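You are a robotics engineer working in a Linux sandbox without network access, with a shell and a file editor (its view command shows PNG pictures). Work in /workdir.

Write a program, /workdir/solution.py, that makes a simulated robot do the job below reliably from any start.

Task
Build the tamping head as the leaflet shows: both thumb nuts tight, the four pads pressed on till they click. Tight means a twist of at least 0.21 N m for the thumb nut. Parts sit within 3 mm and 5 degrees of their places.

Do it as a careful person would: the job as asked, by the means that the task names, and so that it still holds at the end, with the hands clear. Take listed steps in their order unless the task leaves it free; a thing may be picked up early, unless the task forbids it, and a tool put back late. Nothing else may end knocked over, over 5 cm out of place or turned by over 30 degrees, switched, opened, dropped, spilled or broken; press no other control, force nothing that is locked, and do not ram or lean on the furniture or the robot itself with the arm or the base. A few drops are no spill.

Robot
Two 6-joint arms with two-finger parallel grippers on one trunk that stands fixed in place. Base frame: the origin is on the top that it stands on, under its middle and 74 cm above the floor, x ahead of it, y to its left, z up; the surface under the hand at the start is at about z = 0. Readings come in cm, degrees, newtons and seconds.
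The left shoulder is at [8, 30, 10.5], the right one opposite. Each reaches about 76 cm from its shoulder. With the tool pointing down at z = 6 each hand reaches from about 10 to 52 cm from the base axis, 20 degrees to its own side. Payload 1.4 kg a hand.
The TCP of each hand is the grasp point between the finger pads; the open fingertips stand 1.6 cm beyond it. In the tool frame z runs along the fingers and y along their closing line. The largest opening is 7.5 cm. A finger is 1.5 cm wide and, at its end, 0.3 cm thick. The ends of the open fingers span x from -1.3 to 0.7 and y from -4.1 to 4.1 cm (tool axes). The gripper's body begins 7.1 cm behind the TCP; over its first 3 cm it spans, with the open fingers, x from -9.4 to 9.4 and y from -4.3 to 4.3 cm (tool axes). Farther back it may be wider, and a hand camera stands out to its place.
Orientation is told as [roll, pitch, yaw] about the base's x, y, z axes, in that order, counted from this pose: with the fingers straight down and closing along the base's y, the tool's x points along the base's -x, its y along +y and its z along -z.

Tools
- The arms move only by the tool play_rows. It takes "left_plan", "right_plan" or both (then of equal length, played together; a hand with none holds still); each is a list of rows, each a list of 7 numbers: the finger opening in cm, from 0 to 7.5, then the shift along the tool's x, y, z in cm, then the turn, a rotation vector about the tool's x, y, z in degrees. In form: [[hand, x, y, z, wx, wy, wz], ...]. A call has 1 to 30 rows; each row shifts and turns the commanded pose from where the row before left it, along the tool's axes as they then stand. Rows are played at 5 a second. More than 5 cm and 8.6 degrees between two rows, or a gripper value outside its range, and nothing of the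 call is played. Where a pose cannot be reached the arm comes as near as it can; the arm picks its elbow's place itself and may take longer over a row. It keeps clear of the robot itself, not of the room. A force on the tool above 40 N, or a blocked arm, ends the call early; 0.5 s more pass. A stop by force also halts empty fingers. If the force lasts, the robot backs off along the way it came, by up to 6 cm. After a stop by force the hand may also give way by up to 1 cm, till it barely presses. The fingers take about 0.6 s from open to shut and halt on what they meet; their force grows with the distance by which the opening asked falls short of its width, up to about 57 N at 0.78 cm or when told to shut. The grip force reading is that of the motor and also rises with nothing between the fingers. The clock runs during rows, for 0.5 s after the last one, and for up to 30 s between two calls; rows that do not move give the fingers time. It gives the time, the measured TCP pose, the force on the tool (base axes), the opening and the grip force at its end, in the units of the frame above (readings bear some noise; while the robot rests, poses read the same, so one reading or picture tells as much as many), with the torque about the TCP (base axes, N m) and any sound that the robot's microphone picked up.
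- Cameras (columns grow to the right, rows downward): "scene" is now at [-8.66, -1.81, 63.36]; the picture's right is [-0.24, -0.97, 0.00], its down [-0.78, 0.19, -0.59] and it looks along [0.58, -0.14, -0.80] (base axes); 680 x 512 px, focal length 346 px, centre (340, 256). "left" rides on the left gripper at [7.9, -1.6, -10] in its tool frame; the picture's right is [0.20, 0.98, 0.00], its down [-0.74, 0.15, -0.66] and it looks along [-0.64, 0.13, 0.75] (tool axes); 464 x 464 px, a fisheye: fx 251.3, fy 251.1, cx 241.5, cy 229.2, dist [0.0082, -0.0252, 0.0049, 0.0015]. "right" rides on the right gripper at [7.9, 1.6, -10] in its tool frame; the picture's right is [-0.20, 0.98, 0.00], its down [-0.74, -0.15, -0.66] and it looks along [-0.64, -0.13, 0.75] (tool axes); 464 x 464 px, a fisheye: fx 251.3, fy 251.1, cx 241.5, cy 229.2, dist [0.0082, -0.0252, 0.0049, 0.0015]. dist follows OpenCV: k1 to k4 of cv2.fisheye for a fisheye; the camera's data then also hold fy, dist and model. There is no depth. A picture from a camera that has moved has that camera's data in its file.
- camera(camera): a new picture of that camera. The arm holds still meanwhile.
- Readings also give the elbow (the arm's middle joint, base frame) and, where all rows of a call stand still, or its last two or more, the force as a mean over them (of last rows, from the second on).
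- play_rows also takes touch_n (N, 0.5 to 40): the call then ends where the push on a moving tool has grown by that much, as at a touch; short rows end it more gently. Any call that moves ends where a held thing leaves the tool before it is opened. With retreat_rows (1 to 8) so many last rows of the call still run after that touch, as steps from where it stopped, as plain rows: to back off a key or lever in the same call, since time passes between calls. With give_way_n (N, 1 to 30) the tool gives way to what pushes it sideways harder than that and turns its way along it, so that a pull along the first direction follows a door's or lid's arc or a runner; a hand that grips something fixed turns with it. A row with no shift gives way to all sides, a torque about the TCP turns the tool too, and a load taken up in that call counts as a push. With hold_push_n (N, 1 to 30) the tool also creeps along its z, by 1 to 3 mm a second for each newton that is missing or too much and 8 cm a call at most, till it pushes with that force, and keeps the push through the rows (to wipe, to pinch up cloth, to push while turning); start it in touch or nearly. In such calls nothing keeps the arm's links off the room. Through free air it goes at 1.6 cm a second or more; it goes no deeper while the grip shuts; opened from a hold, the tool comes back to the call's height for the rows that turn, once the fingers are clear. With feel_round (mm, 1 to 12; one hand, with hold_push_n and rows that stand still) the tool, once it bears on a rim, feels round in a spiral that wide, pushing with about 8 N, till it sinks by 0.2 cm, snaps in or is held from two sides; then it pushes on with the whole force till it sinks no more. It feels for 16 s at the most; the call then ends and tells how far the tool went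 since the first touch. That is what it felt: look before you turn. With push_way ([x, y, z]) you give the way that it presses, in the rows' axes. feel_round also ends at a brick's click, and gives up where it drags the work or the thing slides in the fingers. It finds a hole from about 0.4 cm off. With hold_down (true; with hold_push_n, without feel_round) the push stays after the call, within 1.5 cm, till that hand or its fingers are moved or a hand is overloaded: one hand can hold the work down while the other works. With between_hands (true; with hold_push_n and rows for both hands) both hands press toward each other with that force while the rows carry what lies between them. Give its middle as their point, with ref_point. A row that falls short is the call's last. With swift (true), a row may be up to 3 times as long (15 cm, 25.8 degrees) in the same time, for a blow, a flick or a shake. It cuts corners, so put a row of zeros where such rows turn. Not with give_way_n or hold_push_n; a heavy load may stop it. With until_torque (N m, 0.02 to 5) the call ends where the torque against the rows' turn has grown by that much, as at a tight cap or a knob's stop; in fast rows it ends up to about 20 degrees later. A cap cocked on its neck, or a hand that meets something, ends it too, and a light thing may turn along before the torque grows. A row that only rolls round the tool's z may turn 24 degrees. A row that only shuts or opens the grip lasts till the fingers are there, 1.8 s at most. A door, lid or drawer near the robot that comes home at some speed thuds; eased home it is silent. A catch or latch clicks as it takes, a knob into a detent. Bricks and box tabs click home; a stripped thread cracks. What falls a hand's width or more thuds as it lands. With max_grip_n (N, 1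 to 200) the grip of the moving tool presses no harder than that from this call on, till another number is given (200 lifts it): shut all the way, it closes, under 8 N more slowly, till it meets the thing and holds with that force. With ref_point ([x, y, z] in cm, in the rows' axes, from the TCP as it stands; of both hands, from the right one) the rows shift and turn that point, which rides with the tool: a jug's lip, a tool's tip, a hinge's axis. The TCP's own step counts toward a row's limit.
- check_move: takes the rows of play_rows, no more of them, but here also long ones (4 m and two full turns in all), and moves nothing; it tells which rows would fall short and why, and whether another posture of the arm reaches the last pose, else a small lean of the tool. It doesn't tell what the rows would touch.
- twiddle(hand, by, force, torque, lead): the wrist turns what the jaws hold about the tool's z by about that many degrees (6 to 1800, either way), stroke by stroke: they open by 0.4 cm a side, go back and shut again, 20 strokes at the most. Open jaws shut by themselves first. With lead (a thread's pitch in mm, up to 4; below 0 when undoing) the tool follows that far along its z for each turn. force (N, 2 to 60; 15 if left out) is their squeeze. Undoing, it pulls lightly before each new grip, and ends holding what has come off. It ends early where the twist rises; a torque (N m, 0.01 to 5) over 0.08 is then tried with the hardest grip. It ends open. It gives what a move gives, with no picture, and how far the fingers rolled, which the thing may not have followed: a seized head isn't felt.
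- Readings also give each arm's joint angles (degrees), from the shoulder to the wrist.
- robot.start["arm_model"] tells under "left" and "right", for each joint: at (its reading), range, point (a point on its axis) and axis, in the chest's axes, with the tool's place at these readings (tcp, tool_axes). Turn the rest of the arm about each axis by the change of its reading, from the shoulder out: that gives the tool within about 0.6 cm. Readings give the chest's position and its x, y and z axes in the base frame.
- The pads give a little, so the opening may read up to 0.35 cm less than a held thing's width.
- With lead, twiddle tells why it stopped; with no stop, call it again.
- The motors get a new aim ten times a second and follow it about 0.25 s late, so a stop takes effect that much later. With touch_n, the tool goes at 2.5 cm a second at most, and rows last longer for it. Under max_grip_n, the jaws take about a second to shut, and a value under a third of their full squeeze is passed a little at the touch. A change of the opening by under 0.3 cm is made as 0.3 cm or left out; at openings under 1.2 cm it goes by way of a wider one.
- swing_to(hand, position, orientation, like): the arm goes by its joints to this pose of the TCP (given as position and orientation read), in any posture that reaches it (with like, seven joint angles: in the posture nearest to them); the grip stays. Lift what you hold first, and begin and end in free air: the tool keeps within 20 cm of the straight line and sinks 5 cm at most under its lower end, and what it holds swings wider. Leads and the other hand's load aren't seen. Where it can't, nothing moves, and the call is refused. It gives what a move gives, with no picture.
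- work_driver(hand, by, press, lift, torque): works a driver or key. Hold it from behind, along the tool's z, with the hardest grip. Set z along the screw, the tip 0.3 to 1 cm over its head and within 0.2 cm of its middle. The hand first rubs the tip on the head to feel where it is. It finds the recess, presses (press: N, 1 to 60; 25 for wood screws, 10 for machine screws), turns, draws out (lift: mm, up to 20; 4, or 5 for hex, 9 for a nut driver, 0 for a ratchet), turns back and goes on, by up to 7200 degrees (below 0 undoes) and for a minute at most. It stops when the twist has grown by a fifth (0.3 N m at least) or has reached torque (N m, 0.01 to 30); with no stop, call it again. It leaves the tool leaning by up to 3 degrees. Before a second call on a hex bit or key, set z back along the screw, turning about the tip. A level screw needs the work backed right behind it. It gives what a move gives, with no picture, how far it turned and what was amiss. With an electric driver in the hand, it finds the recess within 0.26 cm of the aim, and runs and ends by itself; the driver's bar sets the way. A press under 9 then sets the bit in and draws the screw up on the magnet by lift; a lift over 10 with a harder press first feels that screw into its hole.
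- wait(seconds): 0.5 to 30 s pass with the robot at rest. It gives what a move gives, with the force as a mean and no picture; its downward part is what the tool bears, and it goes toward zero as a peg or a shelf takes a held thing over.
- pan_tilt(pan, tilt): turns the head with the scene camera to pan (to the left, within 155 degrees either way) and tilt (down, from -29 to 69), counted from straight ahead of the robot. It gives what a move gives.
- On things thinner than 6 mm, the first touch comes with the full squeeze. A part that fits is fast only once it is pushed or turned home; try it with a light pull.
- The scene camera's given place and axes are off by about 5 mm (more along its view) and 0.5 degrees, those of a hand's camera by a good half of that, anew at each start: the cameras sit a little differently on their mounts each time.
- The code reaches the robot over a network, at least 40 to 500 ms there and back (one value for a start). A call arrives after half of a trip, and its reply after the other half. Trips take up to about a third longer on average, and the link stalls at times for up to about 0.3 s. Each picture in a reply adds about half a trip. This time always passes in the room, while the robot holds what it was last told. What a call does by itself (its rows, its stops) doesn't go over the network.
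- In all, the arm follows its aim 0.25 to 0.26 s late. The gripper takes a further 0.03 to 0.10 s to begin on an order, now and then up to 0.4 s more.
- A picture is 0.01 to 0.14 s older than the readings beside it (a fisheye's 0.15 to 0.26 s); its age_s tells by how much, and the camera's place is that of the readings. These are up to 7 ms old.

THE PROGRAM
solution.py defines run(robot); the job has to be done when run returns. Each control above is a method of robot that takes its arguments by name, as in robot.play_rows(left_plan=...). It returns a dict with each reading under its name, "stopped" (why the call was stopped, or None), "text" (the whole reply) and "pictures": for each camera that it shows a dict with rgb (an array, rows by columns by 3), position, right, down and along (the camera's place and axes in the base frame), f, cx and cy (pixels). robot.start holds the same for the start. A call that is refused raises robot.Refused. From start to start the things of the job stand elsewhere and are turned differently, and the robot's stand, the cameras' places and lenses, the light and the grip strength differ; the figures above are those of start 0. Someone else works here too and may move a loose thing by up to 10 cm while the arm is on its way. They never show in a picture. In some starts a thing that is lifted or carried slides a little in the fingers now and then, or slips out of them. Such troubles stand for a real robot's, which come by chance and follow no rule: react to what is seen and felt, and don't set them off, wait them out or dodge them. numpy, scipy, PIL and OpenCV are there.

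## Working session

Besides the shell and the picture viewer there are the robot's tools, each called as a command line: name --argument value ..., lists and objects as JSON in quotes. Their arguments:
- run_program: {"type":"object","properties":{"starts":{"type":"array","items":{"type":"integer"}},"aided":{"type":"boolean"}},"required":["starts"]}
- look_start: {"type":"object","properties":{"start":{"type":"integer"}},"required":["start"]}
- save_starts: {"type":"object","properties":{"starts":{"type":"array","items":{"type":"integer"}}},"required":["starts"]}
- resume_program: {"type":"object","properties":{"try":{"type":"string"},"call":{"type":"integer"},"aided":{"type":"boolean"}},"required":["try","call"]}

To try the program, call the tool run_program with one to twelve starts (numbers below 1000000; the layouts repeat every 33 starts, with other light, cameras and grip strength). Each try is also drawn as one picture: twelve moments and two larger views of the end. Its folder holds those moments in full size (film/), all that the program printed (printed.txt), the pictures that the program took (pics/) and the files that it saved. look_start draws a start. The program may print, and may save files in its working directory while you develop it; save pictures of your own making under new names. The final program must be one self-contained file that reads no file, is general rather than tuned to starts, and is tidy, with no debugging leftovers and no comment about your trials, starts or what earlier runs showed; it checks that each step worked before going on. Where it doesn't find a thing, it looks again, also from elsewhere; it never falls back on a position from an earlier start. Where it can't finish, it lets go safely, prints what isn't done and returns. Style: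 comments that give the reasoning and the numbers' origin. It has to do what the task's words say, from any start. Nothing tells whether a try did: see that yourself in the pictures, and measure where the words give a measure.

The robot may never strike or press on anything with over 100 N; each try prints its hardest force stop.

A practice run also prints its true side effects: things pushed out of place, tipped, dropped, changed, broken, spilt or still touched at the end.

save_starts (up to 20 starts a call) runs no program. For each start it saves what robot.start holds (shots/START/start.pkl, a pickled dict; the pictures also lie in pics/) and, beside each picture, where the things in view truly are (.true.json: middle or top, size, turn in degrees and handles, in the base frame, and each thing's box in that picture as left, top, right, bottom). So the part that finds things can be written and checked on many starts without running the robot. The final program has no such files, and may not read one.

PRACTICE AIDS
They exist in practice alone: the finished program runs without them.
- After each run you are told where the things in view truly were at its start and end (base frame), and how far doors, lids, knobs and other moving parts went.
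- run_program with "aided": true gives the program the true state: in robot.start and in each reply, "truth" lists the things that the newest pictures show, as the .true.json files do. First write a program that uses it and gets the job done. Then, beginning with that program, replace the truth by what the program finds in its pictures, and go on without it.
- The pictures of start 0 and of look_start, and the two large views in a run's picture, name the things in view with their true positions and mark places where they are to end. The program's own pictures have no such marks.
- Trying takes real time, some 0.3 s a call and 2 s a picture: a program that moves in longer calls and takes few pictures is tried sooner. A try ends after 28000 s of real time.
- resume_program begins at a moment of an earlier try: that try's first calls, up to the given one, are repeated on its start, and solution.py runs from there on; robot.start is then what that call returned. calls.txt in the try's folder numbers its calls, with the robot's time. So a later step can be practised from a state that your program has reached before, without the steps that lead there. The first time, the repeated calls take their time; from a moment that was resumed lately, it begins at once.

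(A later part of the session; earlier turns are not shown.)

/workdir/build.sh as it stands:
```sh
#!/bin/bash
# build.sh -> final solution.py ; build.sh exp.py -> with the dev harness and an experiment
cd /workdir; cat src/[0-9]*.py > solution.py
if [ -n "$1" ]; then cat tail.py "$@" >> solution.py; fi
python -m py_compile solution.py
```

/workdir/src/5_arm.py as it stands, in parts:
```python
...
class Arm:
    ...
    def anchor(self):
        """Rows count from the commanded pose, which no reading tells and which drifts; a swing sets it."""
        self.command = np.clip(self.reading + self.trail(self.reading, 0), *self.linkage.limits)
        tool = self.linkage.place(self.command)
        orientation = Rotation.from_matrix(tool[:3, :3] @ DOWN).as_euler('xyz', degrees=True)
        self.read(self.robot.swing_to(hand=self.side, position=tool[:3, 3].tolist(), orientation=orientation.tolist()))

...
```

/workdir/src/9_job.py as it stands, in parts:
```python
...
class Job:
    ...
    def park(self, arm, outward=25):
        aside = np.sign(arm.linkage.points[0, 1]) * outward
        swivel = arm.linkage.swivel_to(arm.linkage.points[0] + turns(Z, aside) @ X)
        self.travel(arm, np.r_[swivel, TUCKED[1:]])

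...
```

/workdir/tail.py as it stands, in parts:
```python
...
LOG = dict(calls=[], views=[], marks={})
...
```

resume_program --try "026_start0" --call 480

```text
start 0: the program ran to its end; ended at 1147 s after 16 calls; force stops 0; side effects: th nut1 is still touched; picture: runs/027_start0/film.png
truly, at the start (base frame, cm): air manifold middle [32.7, -12.9, 5.0], turned -88.0 degrees; cylinder barrel middle [27.3, 13.0, 2.5], turned 71.0 degrees; piston rod middle [46.0, -6.0, 3.8], turned -93.0 degrees; cylinder barrel middle [24.7, 20.1, 2.5], turned -67.0 degrees; piston rod middle [59.8, 10.8, 3.8], turned -145.0 degrees; cylinder barrel middle [47.6, -0.9, 2.5], turned -129.0 degrees; piston rod middle [19.9, 14.7, 3.8], turned -167.0 degrees; cylinder barrel middle [54.3, 17.6, 2.5], turned -174.0 degrees; piston rod middle [47.6, 6.5, 3.8], turned -158.0 degrees; guide plate middle [19.9, -17.8, 0.6], turned -110.0 degrees; tamping pad middle [47.4, -44.7, 1.3], turned 23.0 degrees; tamping pad middle [34.1, -49.2, 1.3], turned -152.0 degrees; tamping pad middle [47.4, -20.1, 1.3], turned -72.0 degrees; tamping pad middle [24.1, -38.0, 1.3], turned 120.0 degrees; thumb nut middle [38.9, -32.8, 0.9], turned 21.0 degrees; thumb nut middle [43.2, -12.7, 0.9], turned 131.0 degrees
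truly, at the end (base frame, cm): air manifold middle [32.7, -12.9, 5.0], turned -88.0 degrees; cylinder barrel middle [32.4, -3.9, 4.9], turned 40.0 degrees; piston rod middle [32.7, -9.9, 6.8], turned -59.0 degrees; cylinder barrel middle [32.9, -16.0, 4.9], turned -99.0 degrees; cylinder barrel middle [33.0, -22.0, 4.9], turned -18.0 degrees; piston rod middle [32.4, -4.0, 6.8], turned 161.0 degrees; cylinder barrel middle [32.7, -9.9, 4.9], turned 131.0 degrees; piston rod middle [32.9, -16.0, 6.8], turned 162.0 degrees; guide plate middle [32.7, -12.9, 8.0], turned -88.0 degrees; tamping pad middle [47.4, -44.7, 1.3], turned 23.0 degrees; tamping pad middle [34.1, -49.2, 1.3], turned -152.0 degrees; tamping pad middle [47.4, -20.1, 1.3], turned -72.0 degrees; tamping pad middle [24.1, -38.0, 1.3], turned 120.0 degrees; thumb nut middle [30.8, 4.7, 12.4], turned -27.0 degrees; piston holder middle [41.0, 17.0, 0.8], turned -90.0 degrees; leaflet middle [63.1, -15.8, 13.3], turned -89.0 degrees
plan thumb nut 4.926421966708362 right [ 43.2 -12.7   0. ] 10
  pick miss True 3 [ 0.28 -0.02  0.14] [-0.1   0.08 -0.1 ]
  gap 2.85 45.0 [-0.12  0.12 -0.12]
  held [ 0.04 -0.08  0.    0.36  0.38  0.06] 1.00 39 sd [0.06 0.07 0.07 0.78 0.9  0.47]
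hover cost inf
  held [ 0.05 -0.07 -0.14 -0.7  -0.84  0.03] 1.00 37 sd [0.07 0.08 0.08 0.9  1.05 0.47]
  work [-0.07  0.02  0.02 -0.02  0.03  0.1 ] 0.77 152
Traceback (most recent call last):
  File "solution.py", line 1206, in run
    try: main(robot)
         ~~~~^^^^^^^
  File "solution.py", line 1292, in main
    S=peck(job,a,seat,1.3,.7);a.look()
  File "solution.py", line 1254, in peck
    ok=a.settle(shift(z=entry)@S@inv(a.held.frame),tip,.8,within=.05 if i==looks-1 else .3,span=span);print('settle',ok,job.robot.n-n,off(a,S))
  File "solution.py", line 774, in settle
    raise Trouble('a place is out of reach')
<run_path>.Trouble: a place is out of reach

calls 497 real 52
```

```bash
cd /workdir && cat > e4.py <<'E'
def main(robot):
    job=Job(robot);P=[]
    for a in job.arms: a.anchor()
    for out,pans in ((20,((-75,55),(0,50),(75,55),(-140,69),(140,69))),(-25,((-50,62),(50,62)))):
        for a in job.arms: job.park(a,out)
        for pan,tilt in pans:
            robot.pan_tilt(pan=pan,tilt=tilt);P.append((robot.camera(camera='scene')['pictures']['scene'],[a.reading for a in job.arms]))
    LOG['scenes']=P
E
./build.sh e4.py
```

```text
(no output)
```

run_program --starts '[2,8,9,13,14,17,22,24]'

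```text
start 2: the program ran to its end; ended at 61 s after 24 calls; force stops 0; side effects: none; picture: runs/028_start2/film.png
truly, at the start (base frame, cm): air manifold middle [33.4, -12.6, 5.0], turned -129.0 degrees; cylinder barrel middle [56.3, 19.4, 2.5], turned 37.0 degrees; piston rod middle [26.1, 18.8, 3.8], turned -126.0 degrees; cylinder barrel middle [22.5, 10.4, 2.5], turned 4.0 degrees; piston rod middle [33.2, 13.6, 3.8], turned 34.0 degrees; cylinder barrel middle [15.7, 13.3, 2.5], turned -171.0 degrees; piston rod middle [57.7, 3.1, 3.8], turned 26.0 degrees; cylinder barrel middle [48.0, 7.6, 2.5], turned -49.0 degrees; piston rod middle [34.5, 31.3, 3.8], turned -8.0 degrees; guide plate middle [12.8, -7.2, 0.6], turned 95.0 degrees; tamping pad middle [30.6, -35.7, 1.3], turned -81.0 degrees; tamping pad middle [41.6, -54.1, 1.3], turned 54.0 degrees; tamping pad middle [20.8, -38.8, 1.3], turned 0.0 degrees; tamping pad middle [23.7, -53.3, 1.3], turned 45.0 degrees; thumb nut middle [37.0, -35.0, 0.9], turned -9.0 degrees; thumb nut middle [35.0, -44.1, 0.9], turned 142.0 degrees
truly, at the end (base frame, cm): air manifold middle [33.4, -12.6, 5.0], turned -129.0 degrees; cylinder barrel middle [56.3, 19.4, 2.5], turned 37.0 degrees; piston rod middle [26.1, 18.8, 3.8], turned -126.0 degrees; cylinder barrel middle [22.5, 10.4, 2.5], turned 4.0 degrees; piston rod middle [33.2, 13.6, 3.8], turned 34.0 degrees; cylinder barrel middle [15.7, 13.3, 2.5], turned -171.0 degrees; piston rod middle [57.7, 3.1, 3.8], turned 26.0 degrees; cylinder barrel middle [48.0, 7.6, 2.5], turned -49.0 degrees; piston rod middle [34.5, 31.3, 3.8], turned -8.0 degrees; guide plate middle [12.8, -7.2, 0.6], turned 95.0 degrees; tamping pad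 middle [30.6, -35.7, 1.3], turned -81.0 degrees; tamping pad middle [41.6, -54.1, 1.3], turned 54.0 degrees; tamping pad middle [20.8, -38.8, 1.3], turned 0.0 degrees; thumb nut middle [37.0, -35.0, 0.9], turned -9.0 degrees; thumb nut middle [35.0, -44.1, 0.9], turned 142.0 degrees; piston holder middle [41.0, 17.0, 0.8], turned -90.0 degrees
calls 24 real 59

start 8: the program ran to its end; ended at 61 s after 24 calls; force stops 0; side effects: none; picture: runs/028_start8/film.png
truly, at the start (base frame, cm): air manifold middle [38.2, 14.6, 5.0], turned -134.0 degrees; cylinder barrel middle [37.0, -2.0, 2.5], turned -105.0 degrees; piston rod middle [52.2, 35.5, 3.8], turned -55.0 degrees; piston rod middle [47.1, 11.6, 3.8], turned 86.0 degrees; cylinder barrel middle [43.5, 31.8, 2.5], turned 165.0 degrees; piston rod middle [56.8, 39.2, 3.8], turned 167.0 degrees; cylinder barrel middle [36.1, 43.2, 2.5], turned 65.0 degrees; piston rod middle [53.1, 12.7, 3.8], turned 137.0 degrees; guide plate middle [26.7, 19.5, 0.6], turned -148.0 degrees; tamping pad middle [19.7, -14.4, 1.3], turned 58.0 degrees; tamping pad middle [21.3, 0.0, 1.3], turned 37.0 degrees; tamping pad middle [7.0, -15.3, 1.3], turned -41.0 degrees; tamping pad middle [26.1, -21.0, 1.3], turned 178.0 degrees; thumb nut middle [25.4, -9.3, 0.9], turned 102.0 degrees; thumb nut middle [16.0, -7.7, 0.9], turned -137.0 degrees; piston seals carton middle [26.9, -46.7, 4.0], turned -139.0 degrees
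truly, at the end (base frame, cm): air manifold middle [38.2, 14.6, 5.0], turned -134.0 degrees; cylinder barrel middle [37.0, -2.0, 2.5], turned -105.0 degrees; piston rod middle [52.2, 35.5, 3.8], turned -55.0 degrees; cylinder barrel middle [57.3, 46.6, 2.5], turned -20.0 degrees; piston rod middle [47.1, 11.6, 3.8], turned 86.0 degrees; cylinder barrel middle [43.5, 31.8, 2.5], turned 165.0 degrees; piston rod middle [56.8, 39.2, 3.8], turned 167.0 degrees; cylinder barrel middle [36.1, 43.2, 2.5], turned 65.0 degrees; piston rod middle [53.1, 12.7, 3.8], turned 137.0 degrees; guide plate middle [26.7, 19.5, 0.6], turned -148.0 degrees; tamping pad middle [19.7, -14.4, 1.3], turned 58.0 degrees; tamping pad middle [21.3, 0.0, 1.3], turned 37.0 degrees; tamping pad middle [7.0, -15.3, 1.3], turned -41.0 degrees; tamping pad middle [26.1, -21.0, 1.3], turned 178.0 degrees; thumb nut middle [25.4, -9.3, 0.9], turned 102.0 degrees; thumb nut middle [16.0, -7.7, 0.9], turned -137.0 degrees
calls 24 real 67

start 9: the program ran to its end; ended at 63 s after 24 calls; force stops 0; side effects: none; picture: runs/028_start9/film.png
truly, at the start (base frame, cm): air manifold middle [39.6, 17.3, 5.0], turned -133.0 degrees; cylinder barrel middle [37.1, 40.3, 2.5], turned -116.0 degrees; piston rod middle [58.5, 40.8, 3.8], turned -55.0 degrees; cylinder barrel middle [59.6, 55.7, 2.5], turned 33.0 degrees; piston rod middle [46.7, 38.8, 3.8], turned -63.0 degrees; cylinder barrel middle [52.1, 6.3, 2.5], turned -93.0 degrees; piston rod middle [56.0, 18.7, 3.8], turned -94.0 degrees; cylinder barrel middle [41.1, 7.7, 2.5], turned -145.0 degrees; piston rod middle [75.6, 41.2, 3.8], turned 48.0 degrees; guide plate middle [33.6, 22.9, 0.6], turned -136.0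 degrees; tamping pad middle [13.4, -2.1, 1.3], turned 14.0 degrees; tamping pad middle [20.1, -20.1, 1.3], turned -21.0 degrees; tamping pad middle [46.4, -0.7, 1.3], turned -122.0 degrees; tamping pad middle [31.5, -4.5, 1.3], turned 96.0 degrees; thumb nut middle [17.2, 23.1, 0.9], turned -83.0 degrees; thumb nut middle [8.7, 5.1, 0.9], turned 101.0 degrees
truly, at the end (base frame, cm): air manifold middle [39.6, 17.3, 5.0], turned -133.0 degrees; cylinder barrel middle [37.1, 40.3, 2.5], turned -116.0 degrees; piston rod middle [58.5, 40.8, 3.8], turned -55.0 degrees; cylinder barrel middle [59.6, 55.7, 2.5], turned 33.0 degrees; piston rod middle [46.7, 38.8, 3.8], turned -63.0 degrees; cylinder barrel middle [52.1, 6.3, 2.5], turned -93.0 degrees; piston rod middle [56.0, 18.7, 3.8], turned -94.0 degrees; cylinder barrel middle [41.1, 7.7, 2.5], turned -145.0 degrees; piston rod middle [75.6, 41.2, 3.8], turned 48.0 degrees; guide plate middle [33.6, 22.9, 0.6], turned -136.0 degrees; tamping pad middle [13.4, -2.1, 1.3], turned 14.0 degrees; tamping pad middle [20.1, -20.1, 1.3], turned -21.0 degrees; tamping pad middle [46.4, -0.7, 1.3], turned -122.0 degrees; tamping pad middle [31.5, -4.5, 1.3], turned 96.0 degrees; thumb nut middle [17.2, 23.1, 0.9], turned -83.0 degrees; thumb nut middle [8.7, 5.1, 0.9], turned 101.0 degrees
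calls 24 real 64

start 13: the program ran to its end; ended at 64 s after 24 calls; force stops 0; side effects: none; picture: runs/028_start13/film.png
truly, at the start (base frame, cm): air manifold middle [38.1, 12.8, 5.0], turned -133.0 degrees; cylinder barrel middle [40.0, 37.1, 2.5], turned -148.0 degrees; piston rod middle [57.0, 52.5, 3.8], turned -64.0 degrees; cylinder barrel middle [60.4, 15.7, 2.5], turned -75.0 degrees; piston rod middle [66.0, 20.4, 3.8], turned -51.0 degrees; cylinder barrel middle [54.5, 32.8, 2.5], turned -38.0 degrees; piston rod middle [48.6, 12.8, 3.8], turned 30.0 degrees; cylinder barrel middle [47.1, 36.3, 2.5], turned 63.0 degrees; piston rod middle [79.2, 25.9, 3.8], turned 95.0 degrees; guide plate middle [24.7, 19.6, 0.6], turned -123.0 degrees; tamping pad middle [45.3, 5.6, 1.3], turned -100.0 degrees; tamping pad middle [18.8, -8.0, 1.3], turned 85.0 degrees; tamping pad middle [28.7, -9.6, 1.3], turned 24.0 degrees; tamping pad middle [22.3, -19.1, 1.3], turned 1.0 degrees; thumb nut middle [22.5, -0.3, 0.9], turned 22.0 degrees; thumb nut middle [14.8, -1.1, 0.9], turned -50.0 degrees
truly, at the end (base frame, cm): air manifold middle [38.1, 12.8, 5.0], turned -133.0 degrees; cylinder barrel middle [40.0, 37.1, 2.5], turned -148.0 degrees; piston rod middle [57.0, 52.5, 3.8], turned -64.0 degrees; cylinder barrel middle [60.4, 15.7, 2.5], turned -75.0 degrees; piston rod middle [66.0, 20.4, 3.8], turned -51.0 degrees; cylinder barrel middle [54.5, 32.8, 2.5], turned -38.0 degrees; piston rod middle [48.6, 12.8, 3.8], turned 30.0 degrees; cylinder barrel middle [47.1, 36.3, 2.5], turned 63.0 degrees; piston rod middle [79.2, 25.9, 3.8], turned 95.0 degrees; guide plate middle [24.7, 19.6, 0.6], turned -123.0 degrees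; tamping pad middle [45.3, 5.6, 1.3], turned -100.0 degrees; tamping pad middle [18.8, -8.0, 1.3], turned 85.0 degrees; tamping pad middle [28.7, -9.6, 1.3], turned 24.0 degrees; tamping pad middle [22.3, -19.1, 1.3], turned 1.0 degrees; thumb nut middle [22.5, -0.3, 0.9], turned 22.0 degrees; thumb nut middle [14.8, -1.1, 0.9], turned -50.0 degrees
calls 24 real 64

start 14: the program ran to its end; ended at 58 s after 24 calls; force stops 0; side effects: none; picture: runs/028_start14/film.png
truly, at the start (base frame, cm): air manifold middle [34.7, 7.2, 5.0], turned -134.0 degrees; cylinder barrel middle [43.4, 47.2, 2.5], turned -161.0 degrees; piston rod middle [68.1, 24.4, 3.8], turned 21.0 degrees; cylinder barrel middle [51.4, 34.4, 2.5], turned 59.0 degrees; piston rod middle [55.0, 10.2, 3.8], turned 88.0 degrees; cylinder barrel middle [61.2, 43.6, 2.5], turned 144.0 degrees; piston rod middle [76.6, 28.3, 3.8], turned -142.0 degrees; cylinder barrel middle [44.4, -1.0, 2.5], turned 66.0 degrees; piston rod middle [53.4, 48.3, 3.8], turned -134.0 degrees; guide plate middle [27.7, 30.3, 0.6], turned 64.0 degrees; tamping pad middle [36.2, -9.6, 1.3], turned -18.0 degrees; tamping pad middle [17.1, -10.4, 1.3], turned -75.0 degrees; tamping pad middle [6.1, -13.9, 1.3], turned -166.0 degrees; tamping pad middle [28.2, -12.3, 1.3], turned -172.0 degrees; thumb nut middle [14.7, 15.8, 0.9], turned -10.0 degrees; thumb nut middle [34.0, -3.5, 0.9], turned 133.0 degrees
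truly, at the end (base frame, cm): air manifold middle [34.7, 7.2, 5.0], turned -134.0 degrees; cylinder barrel middle [43.4, 47.2, 2.5], turned -161.0 degrees; piston rod middle [68.1, 24.4, 3.8], turned 21.0 degrees; cylinder barrel middle [51.4, 34.4, 2.5], turned 59.0 degrees; piston rod middle [55.0, 10.2, 3.8], turned 88.0 degrees; cylinder barrel middle [61.2, 43.6, 2.5], turned 144.0 degrees; piston rod middle [76.6, 28.3, 3.8], turned -142.0 degrees; cylinder barrel middle [44.4, -1.0, 2.5], turned 66.0 degrees; piston rod middle [53.4, 48.3, 3.8], turned -134.0 degrees; guide plate middle [27.7, 30.3, 0.6], turned 64.0 degrees; tamping pad middle [36.2, -9.6, 1.3], turned -18.0 degrees; tamping pad middle [17.1, -10.4, 1.3], turned -75.0 degrees; tamping pad middle [6.1, -13.9, 1.3], turned -166.0 degrees; tamping pad middle [28.2, -12.3, 1.3], turned -172.0 degrees; thumb nut middle [14.7, 15.8, 0.9], turned -10.0 degrees; thumb nut middle [34.0, -3.5, 0.9], turned 133.0 degrees
calls 24 real 60

start 17: the program ran to its end; ended at 64 s after 24 calls; force stops 0; side effects: none; picture: runs/028_start17/film.png
truly, at the start (base frame, cm): air manifold middle [37.5, -16.3, 5.0], turned 127.0 degrees; cylinder barrel middle [6.4, 5.4, 2.5], turned -108.0 degrees; piston rod middle [22.8, 30.5, 3.8], turned 100.0 degrees; cylinder barrel middle [13.0, 1.7, 2.5], turned 58.0 degrees; piston rod middle [4.7, -17.3, 3.8], turned 170.0 degrees; cylinder barrel middle [-0.6, 15.7, 2.5], turned -57.0 degrees; piston rod middle [39.9, -5.2, 3.8], turned -130.0 degrees; cylinder barrel middle [-5.8, -6.9, 2.5], turned 17.0 degrees; piston rod middle [35.7, 0.0, 3.8], turned -35.0 degrees; guide plate middle [23.7, -18.0, 0.6], turned -48.0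 degrees; tamping pad middle [59.1, -43.4, 1.3], turned 55.0 degrees; tamping pad middle [24.8, -33.0, 1.3], turned -96.0 degrees; tamping pad middle [53.4, -33.2, 1.3], turned 130.0 degrees; tamping pad middle [61.6, -31.7, 1.3], turned 146.0 degrees; thumb nut middle [40.1, -36.1, 0.9], turned -10.0 degrees; thumb nut middle [53.1, -15.3, 0.9], turned 150.0 degrees
truly, at the end (base frame, cm): air manifold middle [37.5, -16.3, 5.0], turned 127.0 degrees; cylinder barrel middle [6.4, 5.4, 2.5], turned -108.0 degrees; piston rod middle [22.8, 30.5, 3.8], turned 100.0 degrees; cylinder barrel middle [13.0, 1.7, 2.5], turned 58.0 degrees; piston rod middle [4.7, -17.3, 3.8], turned 170.0 degrees; cylinder barrel middle [-0.6, 15.7, 2.5], turned -57.0 degrees; piston rod middle [39.9, -5.2, 3.8], turned -130.0 degrees; piston rod middle [35.7, 0.0, 3.8], turned -35.0 degrees; guide plate middle [23.7, -18.0, 0.6], turned -48.0 degrees; tamping pad middle [59.1, -43.4, 1.3], turned 55.0 degrees; tamping pad middle [24.8, -33.0, 1.3], turned -96.0 degrees; tamping pad middle [53.4, -33.2, 1.3], turned 130.0 degrees; tamping pad middle [61.6, -31.7, 1.3], turned 146.0 degrees; thumb nut middle [40.1, -36.1, 0.9], turned -10.0 degrees; thumb nut middle [53.1, -15.3, 0.9], turned 150.0 degrees; piston holder middle [17.0, 12.7, 0.8], turned -45.0 degrees
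calls 24 real 60

start 22: the program ran to its end; ended at 63 s after 24 calls; force stops 0; side effects: none; picture: runs/028_start22/film.png
truly, at the start (base frame, cm): air manifold middle [35.0, -12.9, 5.0], turned 139.0 degrees; cylinder barrel middle [39.4, -4.3, 2.5], turned -129.0 degrees; piston rod middle [10.8, 16.0, 3.8], turned -73.0 degrees; cylinder barrel middle [9.5, -9.0, 2.5], turned -5.0 degrees; piston rod middle [5.5, -14.7, 3.8], turned -42.0 degrees; cylinder barrel middle [15.9, 25.9, 2.5], turned -178.0 degrees; piston rod middle [18.8, 3.8, 3.8], turned 46.0 degrees; cylinder barrel middle [42.3, 1.6, 2.5], turned -147.0 degrees; piston rod middle [46.0, -13.0, 3.8], turned 176.0 degrees; guide plate middle [25.5, -24.1, 0.6], turned -42.0 degrees; tamping pad middle [75.3, -38.1, 1.3], turned 176.0 degrees; tamping pad middle [53.3, -24.7, 1.3], turned 146.0 degrees; tamping pad middle [61.5, -28.8, 1.3], turned -15.0 degrees; tamping pad middle [67.3, -34.4, 1.3], turned 7.0 degrees; thumb nut middle [61.3, -51.8, 0.9], turned -136.0 degrees; piston holder middle [24.0, 12.7, 0.8], turned -45.0 degrees
truly, at the end (base frame, cm): air manifold middle [35.0, -12.9, 5.0], turned 139.0 degrees; cylinder barrel middle [39.4, -4.3, 2.5], turned -129.0 degrees; piston rod middle [10.8, 16.0, 3.8], turned -73.0 degrees; cylinder barrel middle [9.5, -9.0, 2.5], turned -5.0 degrees; piston rod middle [5.5, -14.7, 3.8], turned -42.0 degrees; cylinder barrel middle [15.9, 25.9, 2.5], turned -178.0 degrees; piston rod middle [18.8, 3.8, 3.8], turned 46.0 degrees; cylinder barrel middle [42.3, 1.6, 2.5], turned -147.0 degrees; piston rod middle [46.0, -13.0, 3.8], turned 176.0 degrees; guide plate middle [25.5, -24.1, 0.6], turned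 -42.0 degrees; tamping pad middle [75.3, -38.1, 1.3], turned 176.0 degrees; tamping pad middle [53.3, -24.7, 1.3], turned 146.0 degrees; tamping pad middle [61.5, -28.8, 1.3], turned -15.0 degrees; tamping pad middle [67.3, -34.4, 1.3], turned 7.0 degrees; thumb nut middle [52.4, -41.4, 0.9], turned -139.0 degrees; thumb nut middle [61.3, -51.8, 0.9], turned -136.0 degrees
calls 24 real 59

start 24: the program ran to its end; ended at 59 s after 24 calls; force stops 0; side effects: none; picture: runs/028_start24/film.png
truly, at the start (base frame, cm): air manifold middle [35.2, 7.9, 5.0], turned -137.0 degrees; cylinder barrel middle [38.7, 50.9, 2.5], turned -74.0 degrees; piston rod middle [29.6, 31.8, 3.8], turned 133.0 degrees; cylinder barrel middle [47.8, 36.3, 2.5], turned -54.0 degrees; piston rod middle [55.3, 7.8, 3.8], turned -111.0 degrees; cylinder barrel middle [75.2, 17.2, 2.5], turned -56.0 degrees; piston rod middle [69.7, 35.8, 3.8], turned 102.0 degrees; cylinder barrel middle [56.3, 40.4, 2.5], turned 147.0 degrees; piston rod middle [48.3, 21.8, 3.8], turned -172.0 degrees; guide plate middle [31.5, 19.9, 0.6], turned 38.0 degrees; tamping pad middle [23.8, -27.0, 1.3], turned -83.0 degrees; tamping pad middle [19.6, -10.4, 1.3], turned -171.0 degrees; tamping pad middle [29.5, -11.3, 1.3], turned -100.0 degrees; tamping pad middle [13.6, 3.2, 1.3], turned -59.0 degrees; thumb nut middle [15.1, -15.6, 0.9], turned -50.0 degrees; thumb nut middle [40.8, -6.9, 0.9], turned 109.0 degrees
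truly, at the end (base frame, cm): air manifold middle [35.2, 7.9, 5.0], turned -137.0 degrees; cylinder barrel middle [38.7, 50.9, 2.5], turned -74.0 degrees; piston rod middle [29.6, 31.8, 3.8], turned 133.0 degrees; cylinder barrel middle [47.8, 36.3, 2.5], turned -54.0 degrees; piston rod middle [55.3, 7.8, 3.8], turned -111.0 degrees; cylinder barrel middle [75.2, 17.2, 2.5], turned -56.0 degrees; piston rod middle [69.7, 35.8, 3.8], turned 102.0 degrees; cylinder barrel middle [56.3, 40.4, 2.5], turned 147.0 degrees; piston rod middle [48.3, 21.8, 3.8], turned -172.0 degrees; guide plate middle [31.5, 19.9, 0.6], turned 38.0 degrees; tamping pad middle [23.8, -27.0, 1.3], turned -83.0 degrees; tamping pad middle [19.6, -10.4, 1.3], turned -171.0 degrees; tamping pad middle [29.5, -11.3, 1.3], turned -100.0 degrees; tamping pad middle [13.6, 3.2, 1.3], turned -59.0 degrees; thumb nut middle [15.1, -15.6, 0.9], turned -50.0 degrees; thumb nut middle [40.8, -6.9, 0.9], turned 109.0 degrees
calls 24 real 56
```

```bash
cd /workdir && ls && wc -l src/*.py e*.py dev.py tail.py
```

```text
__pycache__
build.sh
cal_lib.py
dev.py
e1.py
e2.py
e3.py
e4.py
fits.pkl
mont.py
old
olddev.py
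pics
runs
shots
solution.py
src
start0
t.py
t2.py
tail.py
v
  151 src/1_geometry.py
  160 src/2_parts.py
  161 src/3_sight.py
  120 src/4_linkage.py
  226 src/5_arm.py
   95 src/6_belief.py
  121 src/7_plan.py
  119 src/9_job.py
    9 e1.py
   68 e2.py
   10 e3.py
    8 e4.py
   95 dev.py
   56 tail.py
 1399 total
```

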